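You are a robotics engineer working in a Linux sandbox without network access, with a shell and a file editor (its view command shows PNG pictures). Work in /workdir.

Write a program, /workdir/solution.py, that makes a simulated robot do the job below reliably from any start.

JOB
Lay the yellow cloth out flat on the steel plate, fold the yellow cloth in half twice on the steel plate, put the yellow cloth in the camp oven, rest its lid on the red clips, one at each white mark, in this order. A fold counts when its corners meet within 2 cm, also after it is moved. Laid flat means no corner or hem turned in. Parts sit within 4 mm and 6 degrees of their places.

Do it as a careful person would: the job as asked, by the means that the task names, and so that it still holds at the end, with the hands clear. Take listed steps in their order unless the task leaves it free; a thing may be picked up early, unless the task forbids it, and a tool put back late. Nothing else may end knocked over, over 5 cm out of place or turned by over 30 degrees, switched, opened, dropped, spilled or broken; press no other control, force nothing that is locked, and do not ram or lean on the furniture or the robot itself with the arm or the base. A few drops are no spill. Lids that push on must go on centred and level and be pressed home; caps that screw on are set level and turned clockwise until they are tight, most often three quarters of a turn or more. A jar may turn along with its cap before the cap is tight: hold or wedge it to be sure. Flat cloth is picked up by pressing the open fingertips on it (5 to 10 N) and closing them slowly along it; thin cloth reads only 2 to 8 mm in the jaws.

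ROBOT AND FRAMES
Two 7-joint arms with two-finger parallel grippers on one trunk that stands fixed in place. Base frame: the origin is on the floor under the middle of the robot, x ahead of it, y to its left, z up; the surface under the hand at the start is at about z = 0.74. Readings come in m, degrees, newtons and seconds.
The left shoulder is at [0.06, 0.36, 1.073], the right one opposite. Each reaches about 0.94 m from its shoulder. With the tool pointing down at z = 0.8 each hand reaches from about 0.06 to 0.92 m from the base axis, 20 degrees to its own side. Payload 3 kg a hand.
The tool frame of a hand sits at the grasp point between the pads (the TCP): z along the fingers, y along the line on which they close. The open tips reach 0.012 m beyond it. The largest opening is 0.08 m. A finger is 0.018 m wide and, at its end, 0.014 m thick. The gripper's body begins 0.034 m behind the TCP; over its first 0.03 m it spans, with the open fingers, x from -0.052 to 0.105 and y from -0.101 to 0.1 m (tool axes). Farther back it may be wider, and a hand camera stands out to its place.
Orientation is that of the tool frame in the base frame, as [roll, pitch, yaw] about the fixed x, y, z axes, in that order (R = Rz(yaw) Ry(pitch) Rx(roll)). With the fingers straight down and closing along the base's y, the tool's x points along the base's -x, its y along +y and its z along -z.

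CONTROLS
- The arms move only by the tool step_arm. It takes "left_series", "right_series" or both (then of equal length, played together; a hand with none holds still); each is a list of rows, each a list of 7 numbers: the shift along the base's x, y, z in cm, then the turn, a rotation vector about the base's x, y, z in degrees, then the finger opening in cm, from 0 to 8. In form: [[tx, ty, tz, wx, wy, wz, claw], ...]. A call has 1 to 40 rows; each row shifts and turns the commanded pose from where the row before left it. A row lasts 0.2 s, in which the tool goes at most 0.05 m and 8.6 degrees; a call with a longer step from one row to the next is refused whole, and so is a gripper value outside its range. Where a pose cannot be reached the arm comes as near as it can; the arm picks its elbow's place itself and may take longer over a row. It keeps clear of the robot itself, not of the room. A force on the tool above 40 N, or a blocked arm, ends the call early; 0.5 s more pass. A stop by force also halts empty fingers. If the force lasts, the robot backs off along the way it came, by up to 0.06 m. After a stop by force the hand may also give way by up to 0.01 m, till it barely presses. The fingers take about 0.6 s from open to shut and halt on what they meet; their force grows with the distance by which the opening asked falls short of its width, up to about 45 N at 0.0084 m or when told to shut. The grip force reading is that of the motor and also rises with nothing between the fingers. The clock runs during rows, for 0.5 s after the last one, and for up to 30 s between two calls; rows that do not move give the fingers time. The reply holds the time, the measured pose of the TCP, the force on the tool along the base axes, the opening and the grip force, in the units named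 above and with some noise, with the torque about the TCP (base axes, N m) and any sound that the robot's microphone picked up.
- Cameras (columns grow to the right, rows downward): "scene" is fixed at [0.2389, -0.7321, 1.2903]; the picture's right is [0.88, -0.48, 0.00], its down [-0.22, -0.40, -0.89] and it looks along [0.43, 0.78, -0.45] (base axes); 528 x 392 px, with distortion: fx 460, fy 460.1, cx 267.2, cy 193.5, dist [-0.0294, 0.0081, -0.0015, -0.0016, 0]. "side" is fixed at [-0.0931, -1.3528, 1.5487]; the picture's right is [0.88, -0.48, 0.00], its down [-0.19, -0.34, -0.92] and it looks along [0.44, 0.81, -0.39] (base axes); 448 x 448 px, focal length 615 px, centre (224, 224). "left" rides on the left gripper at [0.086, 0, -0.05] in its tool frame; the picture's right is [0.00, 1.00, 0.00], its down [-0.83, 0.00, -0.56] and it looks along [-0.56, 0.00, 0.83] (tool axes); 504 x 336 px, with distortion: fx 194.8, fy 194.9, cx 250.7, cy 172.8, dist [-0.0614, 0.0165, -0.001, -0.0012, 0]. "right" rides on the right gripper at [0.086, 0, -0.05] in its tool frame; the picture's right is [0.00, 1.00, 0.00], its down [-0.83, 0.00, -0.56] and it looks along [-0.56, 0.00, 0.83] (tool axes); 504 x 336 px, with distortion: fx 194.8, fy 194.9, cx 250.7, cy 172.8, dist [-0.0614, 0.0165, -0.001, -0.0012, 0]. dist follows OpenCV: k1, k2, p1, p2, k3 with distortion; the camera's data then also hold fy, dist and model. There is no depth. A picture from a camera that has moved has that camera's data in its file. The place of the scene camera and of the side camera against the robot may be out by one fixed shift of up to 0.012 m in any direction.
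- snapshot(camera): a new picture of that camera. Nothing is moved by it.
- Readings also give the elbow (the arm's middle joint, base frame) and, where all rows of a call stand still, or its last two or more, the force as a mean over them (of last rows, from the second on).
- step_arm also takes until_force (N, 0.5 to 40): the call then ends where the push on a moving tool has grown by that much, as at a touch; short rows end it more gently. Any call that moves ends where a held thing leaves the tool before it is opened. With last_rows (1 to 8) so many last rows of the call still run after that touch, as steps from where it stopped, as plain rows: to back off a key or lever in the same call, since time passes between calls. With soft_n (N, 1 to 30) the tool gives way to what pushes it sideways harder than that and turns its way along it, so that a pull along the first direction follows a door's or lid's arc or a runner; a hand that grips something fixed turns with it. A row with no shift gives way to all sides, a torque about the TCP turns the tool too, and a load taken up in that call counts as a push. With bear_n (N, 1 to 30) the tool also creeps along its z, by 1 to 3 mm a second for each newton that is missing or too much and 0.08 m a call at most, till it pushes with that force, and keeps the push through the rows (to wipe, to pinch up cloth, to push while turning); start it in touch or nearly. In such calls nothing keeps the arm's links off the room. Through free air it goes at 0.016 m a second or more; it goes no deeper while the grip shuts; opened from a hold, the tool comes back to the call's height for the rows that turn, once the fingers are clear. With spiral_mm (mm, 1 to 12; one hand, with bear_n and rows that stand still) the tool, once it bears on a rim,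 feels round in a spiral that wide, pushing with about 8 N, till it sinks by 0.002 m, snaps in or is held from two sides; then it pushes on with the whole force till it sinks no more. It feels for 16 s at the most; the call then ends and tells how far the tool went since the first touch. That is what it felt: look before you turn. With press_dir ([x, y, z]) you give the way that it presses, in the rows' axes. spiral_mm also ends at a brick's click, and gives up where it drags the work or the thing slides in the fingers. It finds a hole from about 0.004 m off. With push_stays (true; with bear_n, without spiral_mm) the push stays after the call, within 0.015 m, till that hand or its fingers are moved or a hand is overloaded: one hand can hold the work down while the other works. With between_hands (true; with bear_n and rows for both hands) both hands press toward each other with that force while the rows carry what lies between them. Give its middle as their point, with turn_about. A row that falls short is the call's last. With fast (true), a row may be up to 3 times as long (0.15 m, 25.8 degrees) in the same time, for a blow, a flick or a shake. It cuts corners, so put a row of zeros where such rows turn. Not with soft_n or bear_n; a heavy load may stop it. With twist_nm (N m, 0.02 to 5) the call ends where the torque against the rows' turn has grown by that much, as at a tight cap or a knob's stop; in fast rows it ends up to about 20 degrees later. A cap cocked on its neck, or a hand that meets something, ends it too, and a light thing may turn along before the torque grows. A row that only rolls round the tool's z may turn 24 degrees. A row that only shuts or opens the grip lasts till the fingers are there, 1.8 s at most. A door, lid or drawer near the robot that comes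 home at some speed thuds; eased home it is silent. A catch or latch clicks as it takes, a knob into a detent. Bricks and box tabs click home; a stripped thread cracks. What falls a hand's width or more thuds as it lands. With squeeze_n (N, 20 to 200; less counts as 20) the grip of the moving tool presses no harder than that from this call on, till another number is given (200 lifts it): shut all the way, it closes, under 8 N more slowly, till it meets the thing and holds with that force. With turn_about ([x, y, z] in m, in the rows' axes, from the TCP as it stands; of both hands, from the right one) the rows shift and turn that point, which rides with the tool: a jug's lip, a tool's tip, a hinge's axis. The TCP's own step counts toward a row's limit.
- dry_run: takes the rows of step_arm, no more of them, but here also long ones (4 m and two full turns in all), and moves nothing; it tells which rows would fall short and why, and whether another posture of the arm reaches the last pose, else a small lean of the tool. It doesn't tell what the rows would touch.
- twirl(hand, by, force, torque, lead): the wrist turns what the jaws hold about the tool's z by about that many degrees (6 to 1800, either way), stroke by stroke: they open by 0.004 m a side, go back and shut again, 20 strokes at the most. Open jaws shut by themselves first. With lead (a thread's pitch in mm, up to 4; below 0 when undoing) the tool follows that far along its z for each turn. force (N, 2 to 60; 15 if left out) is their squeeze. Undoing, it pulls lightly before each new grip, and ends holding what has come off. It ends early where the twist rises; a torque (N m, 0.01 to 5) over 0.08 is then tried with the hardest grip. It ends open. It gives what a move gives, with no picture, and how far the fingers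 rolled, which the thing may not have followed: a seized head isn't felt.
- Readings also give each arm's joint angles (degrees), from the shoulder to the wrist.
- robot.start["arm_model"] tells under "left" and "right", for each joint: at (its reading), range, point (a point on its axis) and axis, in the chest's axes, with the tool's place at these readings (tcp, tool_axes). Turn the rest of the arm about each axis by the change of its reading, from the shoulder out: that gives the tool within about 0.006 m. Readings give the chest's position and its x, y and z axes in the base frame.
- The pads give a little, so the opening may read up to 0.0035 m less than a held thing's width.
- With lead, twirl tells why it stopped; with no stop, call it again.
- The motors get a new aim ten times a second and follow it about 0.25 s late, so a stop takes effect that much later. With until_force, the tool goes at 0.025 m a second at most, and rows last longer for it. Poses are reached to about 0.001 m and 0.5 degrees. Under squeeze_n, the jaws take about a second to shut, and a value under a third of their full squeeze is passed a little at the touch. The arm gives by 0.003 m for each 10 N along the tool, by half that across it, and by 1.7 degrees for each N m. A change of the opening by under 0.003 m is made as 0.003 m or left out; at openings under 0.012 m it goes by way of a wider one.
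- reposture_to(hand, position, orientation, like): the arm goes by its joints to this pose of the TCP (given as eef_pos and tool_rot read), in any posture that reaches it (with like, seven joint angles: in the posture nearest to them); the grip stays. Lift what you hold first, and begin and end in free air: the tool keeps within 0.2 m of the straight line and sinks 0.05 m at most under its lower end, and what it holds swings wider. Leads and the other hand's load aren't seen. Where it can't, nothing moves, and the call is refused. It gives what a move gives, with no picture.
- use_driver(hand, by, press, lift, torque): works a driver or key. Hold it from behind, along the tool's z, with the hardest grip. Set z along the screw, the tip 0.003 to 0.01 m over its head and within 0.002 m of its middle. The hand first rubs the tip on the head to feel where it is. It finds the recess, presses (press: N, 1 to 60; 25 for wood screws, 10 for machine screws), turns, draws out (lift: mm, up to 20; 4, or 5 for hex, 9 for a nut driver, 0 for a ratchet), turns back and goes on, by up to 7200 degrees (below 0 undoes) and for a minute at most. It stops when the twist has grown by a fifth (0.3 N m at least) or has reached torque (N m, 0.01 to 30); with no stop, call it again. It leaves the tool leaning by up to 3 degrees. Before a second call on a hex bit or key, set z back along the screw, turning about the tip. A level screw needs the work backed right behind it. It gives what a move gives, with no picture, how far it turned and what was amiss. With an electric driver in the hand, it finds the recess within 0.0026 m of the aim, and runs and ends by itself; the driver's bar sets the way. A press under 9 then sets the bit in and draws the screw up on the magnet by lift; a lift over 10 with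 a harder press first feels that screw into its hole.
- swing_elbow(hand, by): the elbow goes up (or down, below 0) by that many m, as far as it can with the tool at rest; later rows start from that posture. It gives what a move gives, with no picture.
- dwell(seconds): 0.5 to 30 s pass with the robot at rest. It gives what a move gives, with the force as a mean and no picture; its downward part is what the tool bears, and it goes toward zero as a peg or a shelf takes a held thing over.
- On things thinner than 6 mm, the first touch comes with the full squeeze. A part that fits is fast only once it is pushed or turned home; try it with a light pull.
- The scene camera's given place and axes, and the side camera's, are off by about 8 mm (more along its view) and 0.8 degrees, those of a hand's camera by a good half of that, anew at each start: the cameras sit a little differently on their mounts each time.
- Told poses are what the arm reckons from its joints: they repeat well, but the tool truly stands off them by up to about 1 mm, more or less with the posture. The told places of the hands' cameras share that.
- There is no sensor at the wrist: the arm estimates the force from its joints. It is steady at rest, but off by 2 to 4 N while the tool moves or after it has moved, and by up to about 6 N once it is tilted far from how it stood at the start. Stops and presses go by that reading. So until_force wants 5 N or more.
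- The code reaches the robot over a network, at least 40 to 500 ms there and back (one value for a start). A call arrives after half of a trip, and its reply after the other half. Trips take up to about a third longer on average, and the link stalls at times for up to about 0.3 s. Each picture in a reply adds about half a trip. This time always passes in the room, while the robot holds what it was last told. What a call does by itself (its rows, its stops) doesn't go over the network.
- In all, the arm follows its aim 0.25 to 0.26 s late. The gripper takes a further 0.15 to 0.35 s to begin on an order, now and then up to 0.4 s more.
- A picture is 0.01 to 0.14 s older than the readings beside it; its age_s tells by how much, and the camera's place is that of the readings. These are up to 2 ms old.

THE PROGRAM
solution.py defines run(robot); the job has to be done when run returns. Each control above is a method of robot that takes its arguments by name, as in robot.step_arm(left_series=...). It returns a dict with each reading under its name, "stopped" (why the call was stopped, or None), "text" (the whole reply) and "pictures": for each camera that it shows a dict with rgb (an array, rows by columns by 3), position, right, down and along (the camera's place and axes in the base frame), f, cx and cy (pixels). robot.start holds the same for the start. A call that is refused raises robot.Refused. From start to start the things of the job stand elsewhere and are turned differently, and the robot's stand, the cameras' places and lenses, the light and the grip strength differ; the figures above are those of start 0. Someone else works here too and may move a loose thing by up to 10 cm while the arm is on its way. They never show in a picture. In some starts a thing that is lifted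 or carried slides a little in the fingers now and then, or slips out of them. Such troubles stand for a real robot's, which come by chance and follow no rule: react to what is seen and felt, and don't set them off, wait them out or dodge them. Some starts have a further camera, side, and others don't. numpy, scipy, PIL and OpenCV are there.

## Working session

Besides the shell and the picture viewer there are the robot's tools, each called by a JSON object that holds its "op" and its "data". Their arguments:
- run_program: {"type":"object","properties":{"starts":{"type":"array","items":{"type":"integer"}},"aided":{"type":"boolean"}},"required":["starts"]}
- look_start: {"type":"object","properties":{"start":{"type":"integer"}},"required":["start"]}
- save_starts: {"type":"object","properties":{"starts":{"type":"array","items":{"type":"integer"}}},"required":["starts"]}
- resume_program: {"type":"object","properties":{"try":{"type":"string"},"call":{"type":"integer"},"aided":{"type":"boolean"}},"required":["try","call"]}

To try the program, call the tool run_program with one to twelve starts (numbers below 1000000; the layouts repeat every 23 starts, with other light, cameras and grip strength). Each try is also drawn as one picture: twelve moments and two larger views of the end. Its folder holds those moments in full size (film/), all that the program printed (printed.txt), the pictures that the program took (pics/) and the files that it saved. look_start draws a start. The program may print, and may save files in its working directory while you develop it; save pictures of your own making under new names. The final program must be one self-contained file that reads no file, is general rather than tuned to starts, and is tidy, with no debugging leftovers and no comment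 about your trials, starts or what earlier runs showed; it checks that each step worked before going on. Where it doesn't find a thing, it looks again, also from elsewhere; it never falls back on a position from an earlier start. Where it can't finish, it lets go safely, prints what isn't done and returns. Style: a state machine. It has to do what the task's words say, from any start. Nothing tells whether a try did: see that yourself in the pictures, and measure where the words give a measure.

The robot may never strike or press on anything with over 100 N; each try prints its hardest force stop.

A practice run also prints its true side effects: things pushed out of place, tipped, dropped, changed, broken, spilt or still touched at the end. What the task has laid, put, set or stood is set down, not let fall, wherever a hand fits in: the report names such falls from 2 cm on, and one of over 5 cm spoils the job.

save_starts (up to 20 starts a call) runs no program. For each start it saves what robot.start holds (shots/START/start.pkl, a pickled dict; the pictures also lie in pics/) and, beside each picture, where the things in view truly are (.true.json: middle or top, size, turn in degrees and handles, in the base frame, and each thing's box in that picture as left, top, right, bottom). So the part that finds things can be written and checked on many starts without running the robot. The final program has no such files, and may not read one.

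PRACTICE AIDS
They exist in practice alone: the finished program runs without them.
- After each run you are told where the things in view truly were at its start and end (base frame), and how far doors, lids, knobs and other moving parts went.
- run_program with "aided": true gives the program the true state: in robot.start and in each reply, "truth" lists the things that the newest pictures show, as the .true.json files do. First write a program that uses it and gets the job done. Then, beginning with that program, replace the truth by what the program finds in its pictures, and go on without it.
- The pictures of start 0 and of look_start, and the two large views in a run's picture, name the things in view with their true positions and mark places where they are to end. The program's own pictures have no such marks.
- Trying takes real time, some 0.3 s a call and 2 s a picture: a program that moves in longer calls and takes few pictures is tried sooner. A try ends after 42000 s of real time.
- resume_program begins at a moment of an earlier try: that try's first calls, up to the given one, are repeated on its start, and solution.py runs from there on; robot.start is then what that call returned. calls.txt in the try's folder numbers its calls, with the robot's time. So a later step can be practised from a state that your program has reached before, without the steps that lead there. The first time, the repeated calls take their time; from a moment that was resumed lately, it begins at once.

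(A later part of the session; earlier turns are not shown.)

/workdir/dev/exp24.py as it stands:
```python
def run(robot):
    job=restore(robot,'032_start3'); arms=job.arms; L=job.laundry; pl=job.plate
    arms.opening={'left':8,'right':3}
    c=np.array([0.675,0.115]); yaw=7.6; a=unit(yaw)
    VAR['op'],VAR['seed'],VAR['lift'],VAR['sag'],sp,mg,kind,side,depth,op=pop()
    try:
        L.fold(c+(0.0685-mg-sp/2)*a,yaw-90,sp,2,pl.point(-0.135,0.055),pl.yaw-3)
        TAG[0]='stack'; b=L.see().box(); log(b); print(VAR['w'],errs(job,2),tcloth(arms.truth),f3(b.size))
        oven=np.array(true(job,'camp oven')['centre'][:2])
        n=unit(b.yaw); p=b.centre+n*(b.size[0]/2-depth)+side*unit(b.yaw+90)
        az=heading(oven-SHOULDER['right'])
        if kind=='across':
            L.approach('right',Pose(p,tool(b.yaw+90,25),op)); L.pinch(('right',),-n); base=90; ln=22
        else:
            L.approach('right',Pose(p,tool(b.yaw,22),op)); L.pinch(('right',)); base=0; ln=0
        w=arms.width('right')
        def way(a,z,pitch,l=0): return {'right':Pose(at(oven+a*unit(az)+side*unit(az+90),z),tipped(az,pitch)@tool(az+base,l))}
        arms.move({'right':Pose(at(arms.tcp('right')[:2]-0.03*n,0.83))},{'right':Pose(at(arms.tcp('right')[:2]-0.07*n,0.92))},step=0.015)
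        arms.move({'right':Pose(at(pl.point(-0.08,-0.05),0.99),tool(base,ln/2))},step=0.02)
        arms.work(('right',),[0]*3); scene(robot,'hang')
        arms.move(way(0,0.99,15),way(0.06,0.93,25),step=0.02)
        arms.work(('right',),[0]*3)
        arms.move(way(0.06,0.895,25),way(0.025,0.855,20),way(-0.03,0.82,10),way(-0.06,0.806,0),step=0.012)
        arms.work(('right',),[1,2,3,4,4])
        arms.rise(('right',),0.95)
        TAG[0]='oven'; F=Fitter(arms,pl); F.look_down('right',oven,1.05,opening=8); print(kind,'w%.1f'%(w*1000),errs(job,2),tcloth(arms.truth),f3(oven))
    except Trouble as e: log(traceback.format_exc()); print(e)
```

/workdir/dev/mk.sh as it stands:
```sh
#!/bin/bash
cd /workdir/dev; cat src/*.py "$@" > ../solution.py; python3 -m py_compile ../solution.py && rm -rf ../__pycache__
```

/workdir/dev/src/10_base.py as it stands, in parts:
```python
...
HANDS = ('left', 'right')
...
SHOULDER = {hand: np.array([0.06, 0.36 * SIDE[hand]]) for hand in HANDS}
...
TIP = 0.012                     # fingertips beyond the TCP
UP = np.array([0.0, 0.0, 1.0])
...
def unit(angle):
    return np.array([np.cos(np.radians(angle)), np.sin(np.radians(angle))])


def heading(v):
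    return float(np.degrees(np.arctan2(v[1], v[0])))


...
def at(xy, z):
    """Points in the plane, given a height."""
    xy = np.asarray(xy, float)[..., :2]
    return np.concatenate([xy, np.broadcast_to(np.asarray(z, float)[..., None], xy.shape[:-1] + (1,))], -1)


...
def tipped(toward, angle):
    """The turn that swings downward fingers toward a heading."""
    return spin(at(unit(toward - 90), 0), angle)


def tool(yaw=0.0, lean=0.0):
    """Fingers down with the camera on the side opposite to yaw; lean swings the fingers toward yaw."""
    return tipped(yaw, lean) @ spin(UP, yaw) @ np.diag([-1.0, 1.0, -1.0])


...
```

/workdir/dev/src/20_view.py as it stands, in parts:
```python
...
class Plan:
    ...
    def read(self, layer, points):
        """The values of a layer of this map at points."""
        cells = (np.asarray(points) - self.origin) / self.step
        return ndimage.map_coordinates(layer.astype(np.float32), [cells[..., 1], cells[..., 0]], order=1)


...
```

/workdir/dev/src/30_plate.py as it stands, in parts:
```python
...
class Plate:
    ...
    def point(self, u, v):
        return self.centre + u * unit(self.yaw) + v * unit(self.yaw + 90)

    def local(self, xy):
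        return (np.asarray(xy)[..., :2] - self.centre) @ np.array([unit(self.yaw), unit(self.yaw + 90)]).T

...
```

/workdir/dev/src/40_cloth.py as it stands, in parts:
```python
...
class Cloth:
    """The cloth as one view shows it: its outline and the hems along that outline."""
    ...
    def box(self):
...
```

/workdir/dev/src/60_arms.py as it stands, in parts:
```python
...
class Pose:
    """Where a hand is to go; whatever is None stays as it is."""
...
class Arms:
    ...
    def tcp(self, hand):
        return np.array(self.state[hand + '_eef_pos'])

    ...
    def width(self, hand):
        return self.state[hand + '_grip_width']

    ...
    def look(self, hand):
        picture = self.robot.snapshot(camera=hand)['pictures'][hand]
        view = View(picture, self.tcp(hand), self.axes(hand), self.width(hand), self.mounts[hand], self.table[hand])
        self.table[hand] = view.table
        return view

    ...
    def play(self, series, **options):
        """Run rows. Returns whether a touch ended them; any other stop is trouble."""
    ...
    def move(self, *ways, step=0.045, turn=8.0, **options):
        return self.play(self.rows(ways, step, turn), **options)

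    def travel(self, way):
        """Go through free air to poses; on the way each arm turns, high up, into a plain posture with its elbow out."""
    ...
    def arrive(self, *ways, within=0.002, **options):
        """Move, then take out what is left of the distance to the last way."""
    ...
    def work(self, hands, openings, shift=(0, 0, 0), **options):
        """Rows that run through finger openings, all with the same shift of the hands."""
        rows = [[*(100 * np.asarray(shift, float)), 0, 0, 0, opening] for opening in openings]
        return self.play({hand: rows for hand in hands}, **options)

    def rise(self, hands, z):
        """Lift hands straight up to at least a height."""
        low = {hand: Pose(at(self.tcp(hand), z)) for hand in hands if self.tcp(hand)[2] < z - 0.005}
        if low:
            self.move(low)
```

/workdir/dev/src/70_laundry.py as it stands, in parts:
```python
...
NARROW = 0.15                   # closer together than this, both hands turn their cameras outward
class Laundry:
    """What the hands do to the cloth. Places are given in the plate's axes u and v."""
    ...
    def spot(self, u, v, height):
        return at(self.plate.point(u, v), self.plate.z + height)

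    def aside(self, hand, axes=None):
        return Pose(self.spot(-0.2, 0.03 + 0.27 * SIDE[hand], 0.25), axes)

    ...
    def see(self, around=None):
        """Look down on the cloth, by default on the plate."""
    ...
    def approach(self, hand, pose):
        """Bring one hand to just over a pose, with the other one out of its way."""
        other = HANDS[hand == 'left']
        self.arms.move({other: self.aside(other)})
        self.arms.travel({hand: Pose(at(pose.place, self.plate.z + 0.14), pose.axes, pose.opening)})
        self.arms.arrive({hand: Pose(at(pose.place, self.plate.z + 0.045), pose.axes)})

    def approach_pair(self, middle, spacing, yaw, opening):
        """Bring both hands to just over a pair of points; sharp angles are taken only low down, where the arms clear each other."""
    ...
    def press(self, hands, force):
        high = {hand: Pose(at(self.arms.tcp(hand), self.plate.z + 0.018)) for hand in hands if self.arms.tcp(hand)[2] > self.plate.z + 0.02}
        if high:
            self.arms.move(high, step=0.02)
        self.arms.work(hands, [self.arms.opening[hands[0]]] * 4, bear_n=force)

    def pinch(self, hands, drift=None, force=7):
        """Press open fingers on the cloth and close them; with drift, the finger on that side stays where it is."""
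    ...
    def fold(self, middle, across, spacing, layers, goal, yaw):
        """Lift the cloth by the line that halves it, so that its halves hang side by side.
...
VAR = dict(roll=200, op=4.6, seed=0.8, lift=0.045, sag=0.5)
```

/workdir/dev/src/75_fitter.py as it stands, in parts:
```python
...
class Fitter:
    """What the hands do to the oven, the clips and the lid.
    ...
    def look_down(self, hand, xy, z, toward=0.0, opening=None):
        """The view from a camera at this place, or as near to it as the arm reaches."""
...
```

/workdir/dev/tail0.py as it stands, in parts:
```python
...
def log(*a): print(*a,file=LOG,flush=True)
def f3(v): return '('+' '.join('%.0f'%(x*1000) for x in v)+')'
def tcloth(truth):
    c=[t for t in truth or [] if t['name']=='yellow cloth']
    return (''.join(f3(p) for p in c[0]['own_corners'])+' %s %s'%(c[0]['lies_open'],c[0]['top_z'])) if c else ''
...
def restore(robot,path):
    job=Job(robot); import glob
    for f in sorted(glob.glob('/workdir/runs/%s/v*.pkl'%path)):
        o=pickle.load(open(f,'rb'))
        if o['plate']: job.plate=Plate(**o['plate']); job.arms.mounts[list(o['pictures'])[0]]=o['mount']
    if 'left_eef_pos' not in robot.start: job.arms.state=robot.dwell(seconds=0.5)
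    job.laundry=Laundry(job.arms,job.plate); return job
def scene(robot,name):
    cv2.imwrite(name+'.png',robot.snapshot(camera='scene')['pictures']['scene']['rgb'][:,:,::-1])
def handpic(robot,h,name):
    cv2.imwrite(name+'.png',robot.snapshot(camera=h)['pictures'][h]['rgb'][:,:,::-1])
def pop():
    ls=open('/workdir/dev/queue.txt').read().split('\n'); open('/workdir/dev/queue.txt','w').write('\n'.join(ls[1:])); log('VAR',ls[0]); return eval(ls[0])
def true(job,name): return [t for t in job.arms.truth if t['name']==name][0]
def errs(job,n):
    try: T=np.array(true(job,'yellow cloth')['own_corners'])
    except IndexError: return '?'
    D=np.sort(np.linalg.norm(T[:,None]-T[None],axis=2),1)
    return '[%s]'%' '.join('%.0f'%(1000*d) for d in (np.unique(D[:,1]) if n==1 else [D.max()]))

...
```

{"op": "resume_program", "data": {"try": "032_start3", "call": 140, "aided": true}}

```text
start 3: the program ran to its end; ended at 452 s after 52 calls; force stops 0; side effects: none; picture: runs/058_start3/film.png
truly, at the start (base frame, m): yellow cloth middle [0.676, 0.537, 0.759], its own corners [[0.671, 0.546, 0.741], [0.682, 0.451, 0.746], [0.697, 0.456, 0.763], [0.602, 0.611, 0.741]], 29% lying open; steel plate top [0.765, 0.085, 0.74], turned -90.0 degrees; oven top [0.815, -0.189, 0.766], turned -96.0 degrees; camp oven middle [0.815, -0.189, 0.786], turned -96.0 degrees; rim clip middle [0.605, -0.122, 0.76], turned -89.0 degrees; rim clip middle [0.606, -0.176, 0.76], turned -89.0 degrees; rim clip middle [0.607, -0.23, 0.76], turned -89.0 degrees; rim clip middle [0.608, -0.284, 0.76], turned -89.0 degrees; rim clip middle [0.609, -0.338, 0.76], turned -89.0 degrees; camp oven lid middle [0.929, 0.452, 0.766], turned -105.0 degrees; clip board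 middle [0.607, -0.23, 0.752], turned -89.0 degrees
truly, at the end (base frame, m): yellow cloth middle [0.798, -0.215, 0.777], its own corners [[0.871, -0.284, 0.769], [0.873, -0.281, 0.768], [0.868, -0.28, 0.767], [0.811, -0.256, 0.767]], 24% lying open; steel plate top [0.765, 0.085, 0.74], turned -90.0 degrees; oven top [0.815, -0.189, 0.766], turned -96.0 degrees; camp oven middle [0.815, -0.189, 0.786], turned -96.0 degrees; rim clip middle [0.605, -0.122, 0.76], turned -89.0 degrees; rim clip middle [0.606, -0.176, 0.76], turned -89.0 degrees; rim clip middle [0.607, -0.23, 0.76], turned -89.0 degrees; rim clip middle [0.608, -0.284, 0.76], turned -89.0 degrees; rim clip middle [0.609, -0.338, 0.76], turned -89.0 degrees; camp oven lid middle [0.929, 0.452, 0.766], turned -105.0 degrees; clip board middle [0.607, -0.23, 0.752], turned -89.0 degrees; camp oven leaflet middle [1.107, 0.041, 0.873], turned -90.0 degrees
[2.6, 4.6] [25] (618 45 741)(603 54 741)(594 51 741)(608 52 745) 0.27 0.766 (145 142)
across w3.8 [67] (871 -284 769)(873 -281 768)(868 -280 767)(811 -256 767) 0.24 0.81 (815 -189)
```

{"op": "resume_program", "data": {"try": "032_start3", "call": 140, "aided": true}}

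```text
start 3: the program ran to its end; ended at 454 s after 52 calls; force stops 0; side effects: none; picture: runs/059_start3/film.png
truly, at the start (base frame, m): yellow cloth middle [0.676, 0.537, 0.759], its own corners [[0.671, 0.546, 0.741], [0.682, 0.451, 0.746], [0.697, 0.456, 0.763], [0.602, 0.611, 0.741]], 29% lying open; steel plate top [0.765, 0.085, 0.74], turned -90.0 degrees; oven top [0.815, -0.189, 0.766], turned -96.0 degrees; camp oven middle [0.815, -0.189, 0.786], turned -96.0 degrees; rim clip middle [0.605, -0.122, 0.76], turned -89.0 degrees; rim clip middle [0.606, -0.176, 0.76], turned -89.0 degrees; rim clip middle [0.607, -0.23, 0.76], turned -89.0 degrees; rim clip middle [0.608, -0.284, 0.76], turned -89.0 degrees; rim clip middle [0.609, -0.338, 0.76], turned -89.0 degrees; camp oven lid middle [0.929, 0.452, 0.766], turned -105.0 degrees; clip board middle [0.607, -0.23, 0.752], turned -89.0 degrees
truly, at the end (base frame, m): yellow cloth middle [0.756, -0.208, 0.782], its own corners [[0.84, -0.188, 0.781], [0.774, -0.252, 0.769], [0.782, -0.257, 0.767], [0.739, -0.285, 0.767]], 17% lying open; steel plate top [0.765, 0.085, 0.74], turned -90.0 degrees; oven top [0.815, -0.189, 0.766], turned -96.0 degrees; camp oven middle [0.815, -0.189, 0.786], turned -96.0 degrees; rim clip middle [0.605, -0.122, 0.76], turned -89.0 degrees; rim clip middle [0.606, -0.176, 0.76], turned -89.0 degrees; rim clip middle [0.607, -0.23, 0.76], turned -89.0 degrees; rim clip middle [0.608, -0.284, 0.76], turned -89.0 degrees; rim clip middle [0.609, -0.338, 0.76], turned -89.0 degrees; camp oven lid middle [0.929, 0.452, 0.766], turned -105.0 degrees; clip board middle [0.607, -0.23, 0.752], turned -89.0 degrees; camp oven leaflet middle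 [1.107, 0.041, 0.873], turned -90.0 degrees
[4.3, 3.5] [10] (618 57 741)(612 60 742)(608 58 743)(610 60 746) 0.25 0.763 (140 136)
along w6.7 [141] (840 -188 781)(774 -252 769)(782 -257 767)(739 -285 767) 0.17 0.816 (815 -189)
```

```bash
cd /workdir/runs; python3 - <<'E'
import cv2,numpy as np,glob
rows=[]
for r in ('058_start3','059_start3'):
    p=sorted(glob.glob(r+'/pics/*.png')); print(p)
    a=cv2.imread([x for x in p if 'left' in x][-1])[60:260,152:352]; h=cv2.imread(r+'/hang.png')[60:260,130:330]; o=cv2.imread([x for x in p if 'right' in x][-1])[60:260,152:352]
    rows.append(np.hstack([cv2.resize(i,None,fx=2,fy=2,interpolation=cv2.INTER_CUBIC) for i in (a,h,o)]))
cv2.imwrite('/tmp/c.png',np.vstack(rows))
E
```

```text
['058_start3/pics/173_left.png', '058_start3/pics/205_left.png', '058_start3/pics/219_scene.png', '058_start3/pics/230_right.png']
['059_start3/pics/173_left.png', '059_start3/pics/205_left.png', '059_start3/pics/220_scene.png', '059_start3/pics/231_right.png']
```

View /tmp/c.png

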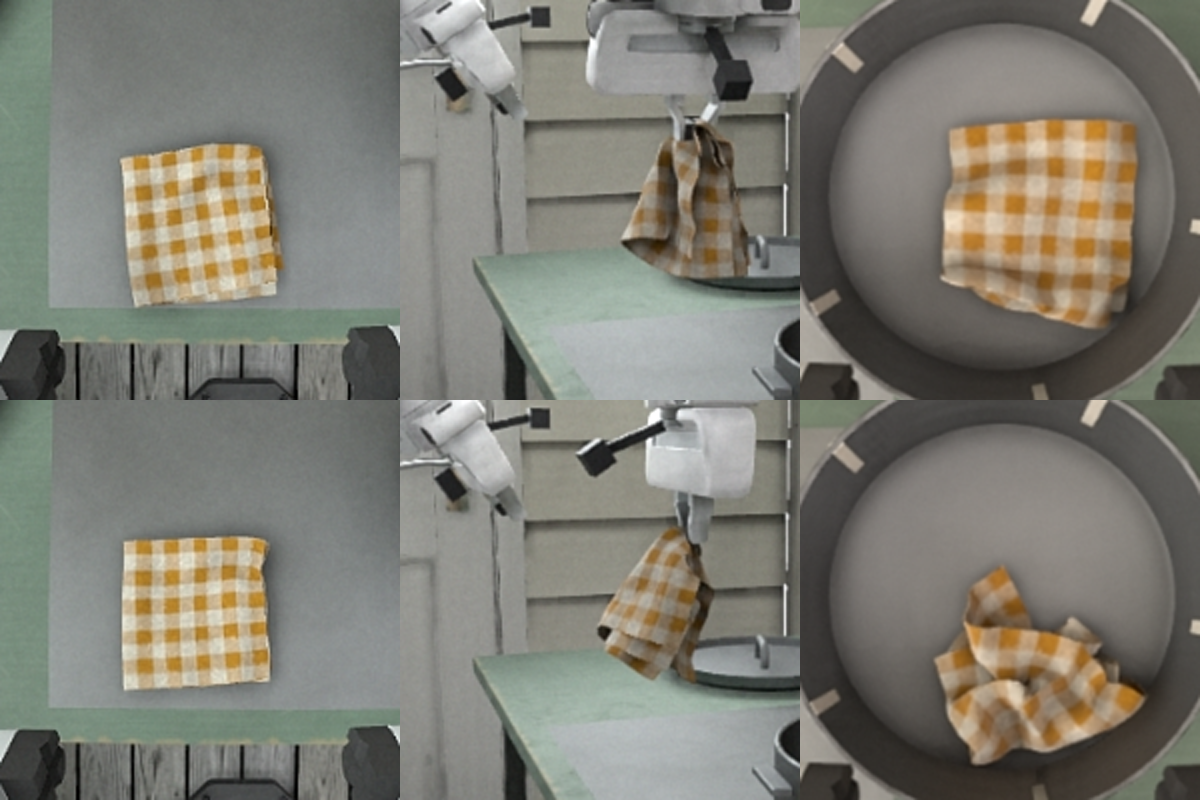

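```bash
cd /workdir/dev; python3 - <<'E'
s=open('exp24.py').read()
a=s.index("        az=heading"); b=s.index("        arms.work(('right',),[1,2,3,4,4])")
s=s[:a]+'''        az=heading(oven-SHOULDER['right'])-90+kind
        L.approach('right',Pose(p,tool(b.yaw+90,25),op)); L.pinch(('right',),-n)
        w=arms.width('right')
        def way(a,z,l=0): return {'right':Pose(at(oven+a*unit(az)+side*unit(az+90),z),tool(az+90,l))}
        arms.move({'right':Pose(at(arms.tcp('right')[:2]-0.03*n,0.83))},{'right':Pose(at(arms.tcp('right')[:2]-0.07*n,0.92))},step=0.015)
        arms.move(way(-0.19,0.93,15),way(-0.18,0.905,10),step=0.015,turn=5)
        arms.work(('right',),[0]*3); scene(robot,'hang')
        arms.move(way(-0.11,0.88,5),way(-0.03,0.835),way(0.01,0.812),step=0.012); scene(robot,'mid')
        arms.move(way(0.062,0.806),step=0.012)
'''+s[b:]
open('exp24.py','w').write(s)
E
./mk.sh tail0.py exp24.py; printf '%s\n' "4.0,0.4,0.045,0.5,0.105,0.005,-15,-0.01,0.012,5" "3.6,0.4,0.045,0.5,0.105,0.007,-15,-0.025,0.012,5" > queue.txt
cat > pics3.py <<'E'
import cv2,numpy as np,glob,sys
rows=[]
for r in sys.argv[1:]:
    r='/workdir/runs/'+r+'_start3'; p=sorted(glob.glob(r+'/pics/*.png'))
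    ims=[cv2.imread([x for x in p if 'left' in x][-1])[70:250,162:342],cv2.imread(r+'/hang.png')[120:320,200:400],cv2.imread(r+'/mid.png')[150:350,270:470],cv2.imread([x for x in p if 'right' in x][-1])[60:260,152:352]]
    rows.append(np.hstack([cv2.resize(i,(300,300),interpolation=cv2.INTER_CUBIC) for i in ims]))
cv2.imwrite('/tmp/c.png',np.vstack(rows))
E
```

```text
(no output)
```

{"op": "resume_program", "data": {"try": "032_start3", "call": 140, "aided": true}}

```text
start 3: the program ran to its end; ended at 451 s after 52 calls; force stops 0; side effects: none; picture: runs/060_start3/film.png
truly, at the start (base frame, m): yellow cloth middle [0.676, 0.537, 0.759], its own corners [[0.671, 0.546, 0.741], [0.682, 0.451, 0.746], [0.697, 0.456, 0.763], [0.602, 0.611, 0.741]], 29% lying open; steel plate top [0.765, 0.085, 0.74], turned -90.0 degrees; oven top [0.815, -0.189, 0.766], turned -96.0 degrees; camp oven middle [0.815, -0.189, 0.786], turned -96.0 degrees; rim clip middle [0.605, -0.122, 0.76], turned -89.0 degrees; rim clip middle [0.606, -0.176, 0.76], turned -89.0 degrees; rim clip middle [0.607, -0.23, 0.76], turned -89.0 degrees; rim clip middle [0.608, -0.284, 0.76], turned -89.0 degrees; rim clip middle [0.609, -0.338, 0.76], turned -89.0 degrees; camp oven lid middle [0.929, 0.452, 0.766], turned -105.0 degrees; clip board middle [0.607, -0.23, 0.752], turned -89.0 degrees
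truly, at the end (base frame, m): yellow cloth middle [0.791, -0.207, 0.773], its own corners [[0.716, -0.145, 0.768], [0.723, -0.142, 0.77], [0.731, -0.135, 0.771], [0.748, -0.152, 0.774]], 27% lying open; steel plate top [0.765, 0.085, 0.74], turned -90.0 degrees; oven top [0.815, -0.189, 0.766], turned -96.0 degrees; camp oven middle [0.815, -0.189, 0.786], turned -96.0 degrees; rim clip middle [0.605, -0.122, 0.76], turned -89.0 degrees; rim clip middle [0.606, -0.176, 0.76], turned -89.0 degrees; rim clip middle [0.607, -0.23, 0.76], turned -89.0 degrees; rim clip middle [0.608, -0.284, 0.76], turned -89.0 degrees; rim clip middle [0.609, -0.338, 0.76], turned -89.0 degrees; camp oven lid middle [0.929, 0.452, 0.766], turned -105.0 degrees; clip board middle [0.607, -0.23, 0.752], turned -89.0 degrees; camp oven leaflet middle [1.107, 0.041, 0.873], turned -90.0 degrees
[3.5, 3.5] [25] (576 53 741)(564 62 741)(564 55 742)(584 48 748) 0.28 0.765 (145 142)
-15 w2.9 [33] (716 -145 768)(723 -142 770)(731 -135 771)(748 -152 774) 0.27 0.801 (815 -189)
```

{"op": "resume_program", "data": {"try": "032_start3", "call": 140, "aided": true}}

```text
start 3: the program ran to its end; ended at 442 s after 52 calls; force stops 0; side effects: none; picture: runs/061_start3/film.png
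truly, at the start (base frame, m): yellow cloth middle [0.676, 0.537, 0.759], its own corners [[0.671, 0.546, 0.741], [0.682, 0.451, 0.746], [0.697, 0.456, 0.763], [0.602, 0.611, 0.741]], 29% lying open; steel plate top [0.765, 0.085, 0.74], turned -90.0 degrees; oven top [0.815, -0.189, 0.766], turned -96.0 degrees; camp oven middle [0.815, -0.189, 0.786], turned -96.0 degrees; rim clip middle [0.605, -0.122, 0.76], turned -89.0 degrees; rim clip middle [0.606, -0.176, 0.76], turned -89.0 degrees; rim clip middle [0.607, -0.23, 0.76], turned -89.0 degrees; rim clip middle [0.608, -0.284, 0.76], turned -89.0 degrees; rim clip middle [0.609, -0.338, 0.76], turned -89.0 degrees; camp oven lid middle [0.929, 0.452, 0.766], turned -105.0 degrees; clip board middle [0.607, -0.23, 0.752], turned -89.0 degrees
truly, at the end (base frame, m): yellow cloth middle [0.782, -0.17, 0.776], its own corners [[0.693, -0.168, 0.801], [0.804, -0.065, 0.814], [0.732, -0.154, 0.793], [0.74, -0.146, 0.769]], 33% lying open; steel plate top [0.765, 0.085, 0.74], turned -90.0 degrees; oven top [0.815, -0.189, 0.766], turned -96.0 degrees; camp oven middle [0.815, -0.189, 0.786], turned -96.0 degrees; rim clip middle [0.605, -0.122, 0.76], turned -89.0 degrees; rim clip middle [0.606, -0.176, 0.76], turned -89.0 degrees; rim clip middle [0.607, -0.23, 0.76], turned -89.0 degrees; rim clip middle [0.608, -0.284, 0.76], turned -89.0 degrees; rim clip middle [0.609, -0.338, 0.76], turned -89.0 degrees; camp oven lid middle [0.929, 0.452, 0.766], turned -105.0 degrees; clip board middle [0.607, -0.23, 0.752], turned -89.0 degrees; camp oven leaflet middle [1.107, 0.041, 0.873], turned -90.0 degrees
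[2.6, 3.8] [17] (603 52 741)(592 59 741)(590 51 741)(604 49 747) 0.26 0.761 (144 139)
-15 w8.4 [152] (693 -168 801)(804 -65 814)(732 -154 793)(740 -146 769) 0.33 0.829 (815 -189)
```

```bash
cd /workdir/dev; python3 pics3.py 060 061
```

```text
(no output)
```

View /tmp/c.png

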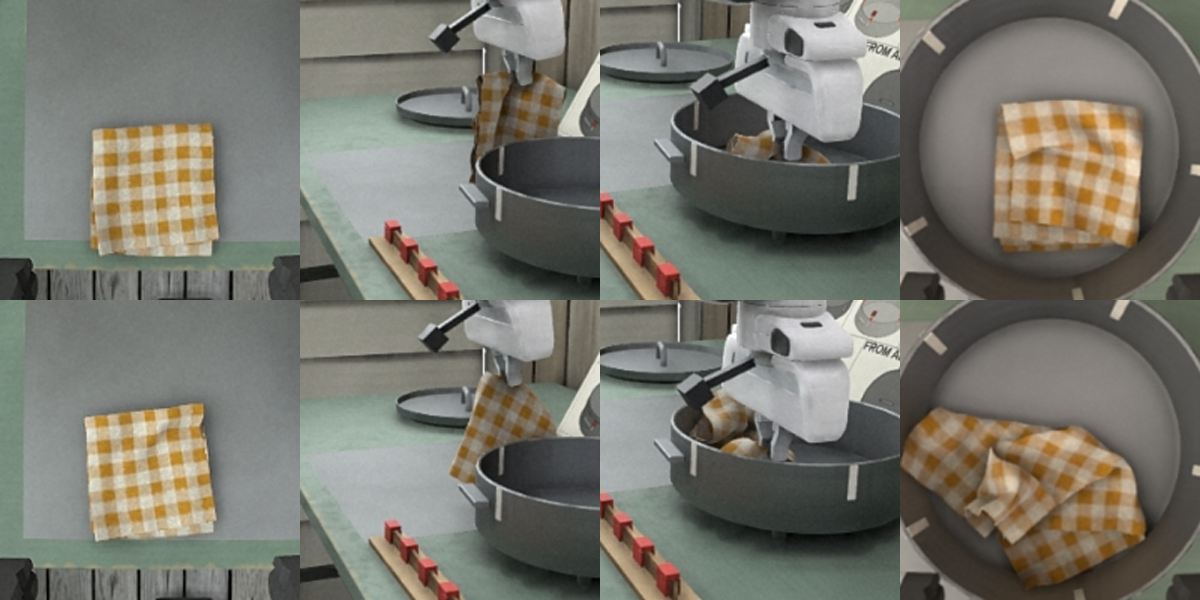

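```bash
cd /workdir/dev; cat > exp25.py <<'E'
def ridge(self, middle, spacing, across, layers):
    arms=self.arms; self.outward=spacing<NARROW; op=VAR['op']
    self.approach_pair(middle, spacing, across, op if layers>1 else 3.5)
    if layers==1:
        self.pinch(HANDS); return 0.017
    self.press(HANDS, VAR['F'])
    self.pinch(('left',)); PIC(self)
    a=at(unit(across+90),0)
    arms.move({'left':Pose(arms.tcp('left')+VAR['lift']*UP+VAR['pre']*a)},step=0.004)
    ops=[op,*np.arange(op-0.4,0.2,-0.4),0,0]; d=100*VAR['travel']/len(ops)*a
    arms.play({'left':[[*d,0,0,0,0]]*len(ops),'right':[[*d,0,0,0,o] for o in ops]})
    arms.work(('right',),[0,0]); PIC(self)
    VAR['w']=[round(1000*arms.width(h),1) for h in HANDS]
    return op/200
Laundry.take_ridge=ridge
NP=[0]
def PIC(L): handpic(L.arms.robot,'right','o%d'%NP[0]); NP[0]+=1
def run(robot):
    job=restore(robot,'032_start3'); arms=job.arms; L=job.laundry; pl=job.plate
    arms.opening={'left':8,'right':8}
    V=pop()
    try:
        TAG[0]='flat'; b=L.see().box()
        L.fold(b.centre,b.yaw,0.2,1,pl.point(-0.112,0.04),pl.yaw)
        TAG[0]='fold1'; b=L.see().box(); log(b); print(errs(job,1),tcloth(arms.truth),f3(b.size))
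        VAR.update(V); sp=V['sp']
        L.fold(b.centre+(b.size[0]/2-V['mg']-sp/2)*unit(b.yaw),b.yaw-90,sp,2,pl.point(-0.115,0.055),pl.yaw-3)
        TAG[0]='stack'; b=L.see().box(); log(b); print(V,VAR['w'],errs(job,2),tcloth(arms.truth),f3(b.size))
    except Trouble as e: log(traceback.format_exc()); print(e)
E
./mk.sh tail0.py exp25.py; printf '%s\n' "dict(op=4,F=6,lift=0.004,pre=0.002,travel=0.028,sp=0.105,mg=0.007)" > queue.txt
```

```text
(no output)
```

{"op": "resume_program", "data": {"try": "032_start3", "call": 119, "aided": true}}

```text
start 3: the program ran to its end; ended at 358 s after 42 calls; force stops 0; side effects: ov cloth is still touched; picture: runs/062_start3/film.png
truly, at the start (base frame, m): yellow cloth middle [0.676, 0.537, 0.759], its own corners [[0.671, 0.546, 0.741], [0.682, 0.451, 0.746], [0.697, 0.456, 0.763], [0.602, 0.611, 0.741]], 29% lying open; steel plate top [0.765, 0.085, 0.74], turned -90.0 degrees; oven top [0.815, -0.189, 0.766], turned -96.0 degrees; camp oven middle [0.815, -0.189, 0.786], turned -96.0 degrees; rim clip middle [0.605, -0.122, 0.76], turned -89.0 degrees; rim clip middle [0.606, -0.176, 0.76], turned -89.0 degrees; rim clip middle [0.607, -0.23, 0.76], turned -89.0 degrees; rim clip middle [0.608, -0.284, 0.76], turned -89.0 degrees; rim clip middle [0.609, -0.338, 0.76], turned -89.0 degrees; camp oven lid middle [0.929, 0.452, 0.766], turned -105.0 degrees; clip board middle [0.607, -0.23, 0.752], turned -89.0 degrees
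truly, at the end (base frame, m): yellow cloth middle [0.667, 0.126, 0.743], its own corners [[0.6, 0.004, 0.742], [0.601, 0.008, 0.741], [0.6, 0.247, 0.741], [0.599, 0.244, 0.746]], 47% lying open; steel plate top [0.765, 0.085, 0.74], turned -90.0 degrees; oven top [0.815, -0.189, 0.766], turned -96.0 degrees; camp oven middle [0.815, -0.189, 0.786], turned -96.0 degrees; rim clip middle [0.605, -0.122, 0.76], turned -89.0 degrees; rim clip middle [0.606, -0.176, 0.76], turned -89.0 degrees; rim clip middle [0.607, -0.23, 0.76], turned -89.0 degrees; rim clip middle [0.608, -0.284, 0.76], turned -89.0 degrees; rim clip middle [0.609, -0.338, 0.76], turned -89.0 degrees; camp oven lid middle [0.929, 0.452, 0.766], turned -105.0 degrees; clip board middle [0.607, -0.23, 0.752], turned -89.0 degrees; camp oven leaflet middle [1.107, 0.041, 0.873], turned -90.0 degrees
[5 6] (583 -14 742)(586 -9 741)(586 263 741)(584 262 745) 0.5 0.756 (138 277)
a hand lost its hold
```

```bash
cd /workdir/runs/062_start3; tail -24 log.txt | head -12 | cut -c1-220; ls *.png; python3 - <<'E'
import cv2,numpy as np,glob
ims=[cv2.resize(cv2.imread(f)[150:290,152:352],None,fx=3,fy=3,interpolation=cv2.INTER_CUBIC) for f in sorted(glob.glob('o?.png'))]
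cv2.imwrite('/tmp/c.png',np.hstack(ims))
E
```

```text
  340.9 l(713 126 782) q28/-19/76 y-180 w39.7 F(-1 -1 -0) r(607 126 782) q-25/11/24 y0 w39.7 F(0 1 0)  
  343.0 l(713 126 756) q27/-20/74 y-180 w39.7 F(1 -1 1) r(608 127 758) q-24/11/23 y0 w39.7 F(-1 1 5)  
  344.7 l(712 126 755) q27/-20/74 y-180 w39.7 F(0 -0 5) r(608 126 757) q-24/11/23 y0 w39.7 F(-1 1 6) {'bear_n': 6} 
  346.4 l(712 126 755) q27/-20/73 y-180 w39.7 F(2 -1 7) {'bear_n': 7} 
  351.3 l(712 126 755) q27/-20/74 y-180 w2.6 F(-0 -0 8) {'bear_n': 7} 
  352.7 l(712 126 755) q27/-20/74 y-180 w2.6 F(0 -1 6) {'bear_n': 7} 
  354.6 l(713 126 755) q27/-20/74 y-180 w2.6 F(-0 -1 0)  
  358.1 l(735 126 755) q26/-20/80 y-180 w2.6 F(0 -0 0) r(631 128 758) q-24/11/25 y0 w3.8 F(-1 0 2)  stopped in row 11 (right hand): the held thing left the tool; the commanded pose is now the measured one
Traceback (most recent call last):
  File "solution.py", line 1351, in run
    L.fold(b.centre+(b.size[0]/2-V['mg']-sp/2)*unit(b.yaw),b.yaw-90,sp,2,pl.point(-0.115,0.055),pl.yaw-3)
    ~~~~~~^^^^^^^^^^^^^^^^^^^^^^^^^^^^^^^^^^^^^^^^^^^^^^^^^^^^^^^^^^^^^^^^^^^^^^^^^^^^^^^^^^^^^^^^^^^^^^^
film.png
o0.png
```

View /tmp/c.png

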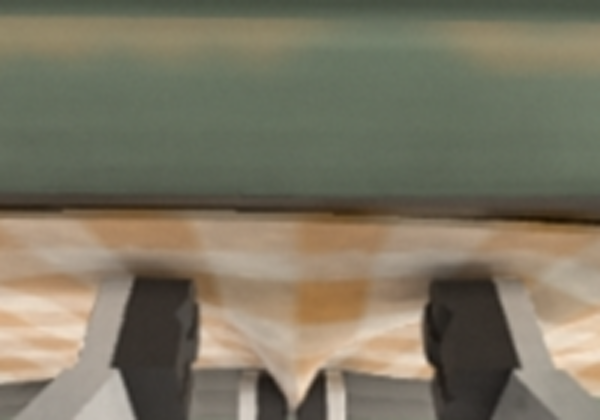

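```bash
cd /workdir/dev; grep -n snapshot ../runs/062_start3/calls.txt | tail -3; python3 - <<'E'
s=open('exp25.py').read()
s=s.replace("""    arms.play({'left':[[*d,0,0,0,0]]*len(ops),'right':[[*d,0,0,0,o] for o in ops]})
""","""    try: arms.play({'left':[[*d,0,0,0,0]]*len(ops),'right':[[*d,0,0,0,o] for o in ops]})
    except Slipped: log('slipped')
""")
a=s.index("def run(robot)")
s=s[:a]+'''def stow(job,b,V):
    L=job.laundry; pl=job.plate; arms=job.arms; robot=arms.robot
    oven=np.array(true(job,'camp oven')['centre'][:2]); n=unit(pl.yaw); edge=-0.215
    u,v=pl.local(b.centre); start=pl.point(u+b.size[0]/2+0.025,v); goal=pl.point(edge-V['over']+b.size[0]+0.009,v)
    L.approach('left',Pose(start,tool(pl.yaw),7)); L.press(('left',),3)
    arms.move({'left':Pose(at(goal,arms.tcp('left')[2]))},step=0.008,bear_n=3)
    arms.move({'left':Pose(arms.tcp('left')+at(0.01*n,0))},{'left':Pose(arms.tcp('left')+at(0.01*n,0.05))})
    TAG[0]='pushed'; c=L.see(); print('pushed',errs(job,2),tcloth(arms.truth)); scene(robot,'over')
    t=V['tilt']; A=tipped(pl.yaw,t)@tool(pl.yaw+90); v=pl.local(c.centre)[1]+V['side']
    def tips(u,h,op=None): return {'right':Pose(L.spot(edge+u,v,h+0.003)-TIP*A[:,2],A,op)}
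    arms.move({'left':L.aside('left')})
    arms.travel({'right':Pose(L.spot(edge+0.02,v,0.16),tool(pl.yaw+90),7)})
    arms.move(tips(-0.02,0.07),tips(-0.035,0.0),step=0.03)
    arms.arrive(tips(0.008,-0.004),step=0.012); handpic(robot,'right','e0')
    try: arms.move(tips(-0.005,0.002,0),step=0.002)
    except Slipped: log('slipped')
    arms.work(('right',),[0,0]); w=arms.width('right'); handpic(robot,'right','e1')
    az=heading(oven-SHOULDER['right'])-90-15
    def way(a,z,l=0): return {'right':Pose(at(oven+a*unit(az)+V['side']*unit(az-90),z),tool(az+90,l))}
    arms.move({'right':Pose(L.spot(edge+0.01,v,0.07),tipped(pl.yaw,t-15)@tool(pl.yaw+90))},{'right':Pose(L.spot(edge+0.06,v,0.14),tipped(pl.yaw,15)@tool(pl.yaw+90))},{'right':Pose(L.spot(edge+0.09,v-0.02,0.19),tool(pl.yaw+90))},step=0.015,turn=5)
    arms.move(way(-0.19,0.93,15),way(-0.18,0.905,10),step=0.015,turn=5)
    arms.work(('right',),[0]*3); scene(robot,'hang')
    arms.move(way(-0.11,0.88,5),way(-0.03,0.835),way(0.01,0.812),step=0.012); scene(robot,'mid')
    arms.move(way(0.055,0.806),step=0.012)
    arms.work(('right',),[1,2,3,4,4])
    arms.rise(('right',),0.95)
    TAG[0]='oven'; F=Fitter(arms,pl); F.look_down('right',oven,1.05,opening=8); print('w%.1f'%(w*1000),errs(job,2),tcloth(arms.truth),f3(oven))
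def run(robot):
    job=restore(robot,'032_start3'); arms=job.arms; L=job.laundry; pl=job.plate
    V=pop()
    try:
        TAG[0]='fold1'; b=Cloth(arms.look('left'),pl.point(-0.02,0.04),0.28,pl).box()
        VAR.update(V); sp=V['sp']
        L.fold(b.centre+(b.size[0]/2-V['mg']-sp/2)*unit(b.yaw),b.yaw-90,sp,2,pl.point(-0.115,0.055),pl.yaw-3)
        TAG[0]='stack'; b=L.see().box(); log(b); print(VAR['w'],errs(job,2),tcloth(arms.truth),f3(b.size))
        stow(job,b,V)
    except Trouble as e: log(traceback.format_exc()); print(e)
'''
open('exp25.py','w').write(s)
E
./mk.sh tail0.py exp25.py; printf '%s\n' "dict(op=4,F=6,lift=0.004,pre=0.002,travel=0.028,sp=0.105,mg=0.007,over=0.03,tilt=55,side=-0.01)" > queue.txt
```

```text
125:125 277.7 s snapshot
147:147 324.5 s snapshot
159:159 353.1 s snapshot
```

{"op": "resume_program", "data": {"try": "062_start3", "call": 146, "aided": true}}

```text
start 3: the program ran to its end; ended at 456 s after 58 calls; force stops 0; side effects: ov cloth is still touched; picture: runs/063_start3/film.png
truly, at the start (base frame, m): yellow cloth middle [0.676, 0.537, 0.759], its own corners [[0.671, 0.546, 0.741], [0.682, 0.451, 0.746], [0.697, 0.456, 0.763], [0.602, 0.611, 0.741]], 29% lying open; steel plate top [0.765, 0.085, 0.74], turned -90.0 degrees; oven top [0.815, -0.189, 0.766], turned -96.0 degrees; camp oven middle [0.815, -0.189, 0.786], turned -96.0 degrees; rim clip middle [0.605, -0.122, 0.76], turned -89.0 degrees; rim clip middle [0.606, -0.176, 0.76], turned -89.0 degrees; rim clip middle [0.607, -0.23, 0.76], turned -89.0 degrees; rim clip middle [0.608, -0.284, 0.76], turned -89.0 degrees; rim clip middle [0.609, -0.338, 0.76], turned -89.0 degrees; camp oven lid middle [0.929, 0.452, 0.766],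 turned -105.0 degrees; clip board middle [0.607, -0.23, 0.752], turned -89.0 degrees
truly, at the end (base frame, m): yellow cloth middle [0.848, 0.002, 0.873], its own corners [[0.776, 0.01, 0.919], [0.777, 0.009, 0.925], [0.774, 0.009, 0.93], [0.773, 0.002, 0.924]], 9% lying open; steel plate top [0.765, 0.085, 0.74], turned -90.0 degrees; oven top [0.815, -0.189, 0.766], turned -96.0 degrees; camp oven middle [0.815, -0.189, 0.786], turned -96.0 degrees; rim clip middle [0.605, -0.122, 0.76], turned -89.0 degrees; rim clip middle [0.606, -0.176, 0.76], turned -89.0 degrees; rim clip middle [0.607, -0.23, 0.76], turned -89.0 degrees; rim clip middle [0.608, -0.284, 0.76], turned -89.0 degrees; rim clip middle [0.609, -0.338, 0.76], turned -89.0 degrees; camp oven lid middle [0.929, 0.452, 0.766], turned -105.0 degrees; camp oven leaflet middle [1.107, 0.041, 0.873], turned -90.0 degrees; clip board middle [0.607, -0.23, 0.752], turned -89.0 degrees
[4.3, 2.9] [12] (614 48 741)(606 53 741)(602 50 743)(609 49 746) 0.27 0.759 (144 138)
pushed [12] (539 59 741)(532 65 741)(527 62 742)(534 61 746) 0.26 0.758
a pose is out of reach
```

```bash
cd /workdir/runs/063_start3; grep -A12 'look . pushed' log.txt | cut -c1-260; python3 - <<'E'
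import cv2,numpy as np,glob
ims=[cv2.resize(cv2.imread(f)[130:290,152:352],(400,320),interpolation=cv2.INTER_CUBIC) for f in ('o1.png','e0.png','e1.png')]
ims.append(cv2.resize(cv2.imread('over.png')[200:320,170:320],(400,320),interpolation=cv2.INTER_CUBIC))
cv2.imwrite('/tmp/c.png',np.vstack([np.hstack(ims[:2]),np.hstack(ims[2:])]))
E
```

```text
look 3 pushed left 425.9 (539 59 741)(532 65 741)(527 62 742)(534 61 746) 0.26 0.758
  429.5 l(564 386 986) q-45/-38/-1 y-179 w80.0 F(1 -3 1)  
  431.2 r(564 -154 987) q25/33/23 y89 w69.6 F(-1 1 -0)  
  435.1 r(569 117 897) q6/-5/52 y90 w69.6 F(0 0 0)  
  438.0 r(504 117 748) q-55/-59/4 y90 w69.6 F(-2 0 -1)  
  439.9 r(549 117 743) q-54/-59/4 y90 w69.6 F(-2 0 -1)  
  444.0 r(536 119 754) q-55/-59/5 y90 w4.3 F(1 -1 11)  
  445.2 r(536 119 754) q-55/-59/5 y90 w4.3 F(1 -1 12)  
  449.9 r(637 97 921) q11/-8/61 y90 w4.1 F(0 2 0)  
  455.5 r(832 -0 931) q-8/0/69 y-2 w4.1 F(-0 -0 0)   right hand out of reach, approached as far as the arm can: row 23 (row 23: the arm is stretched; short by 0.013 m and 3.0 degrees)
Traceback (most recent call last):
  File "solution.py", line 1378, in run
    stow(job,b,V)
```

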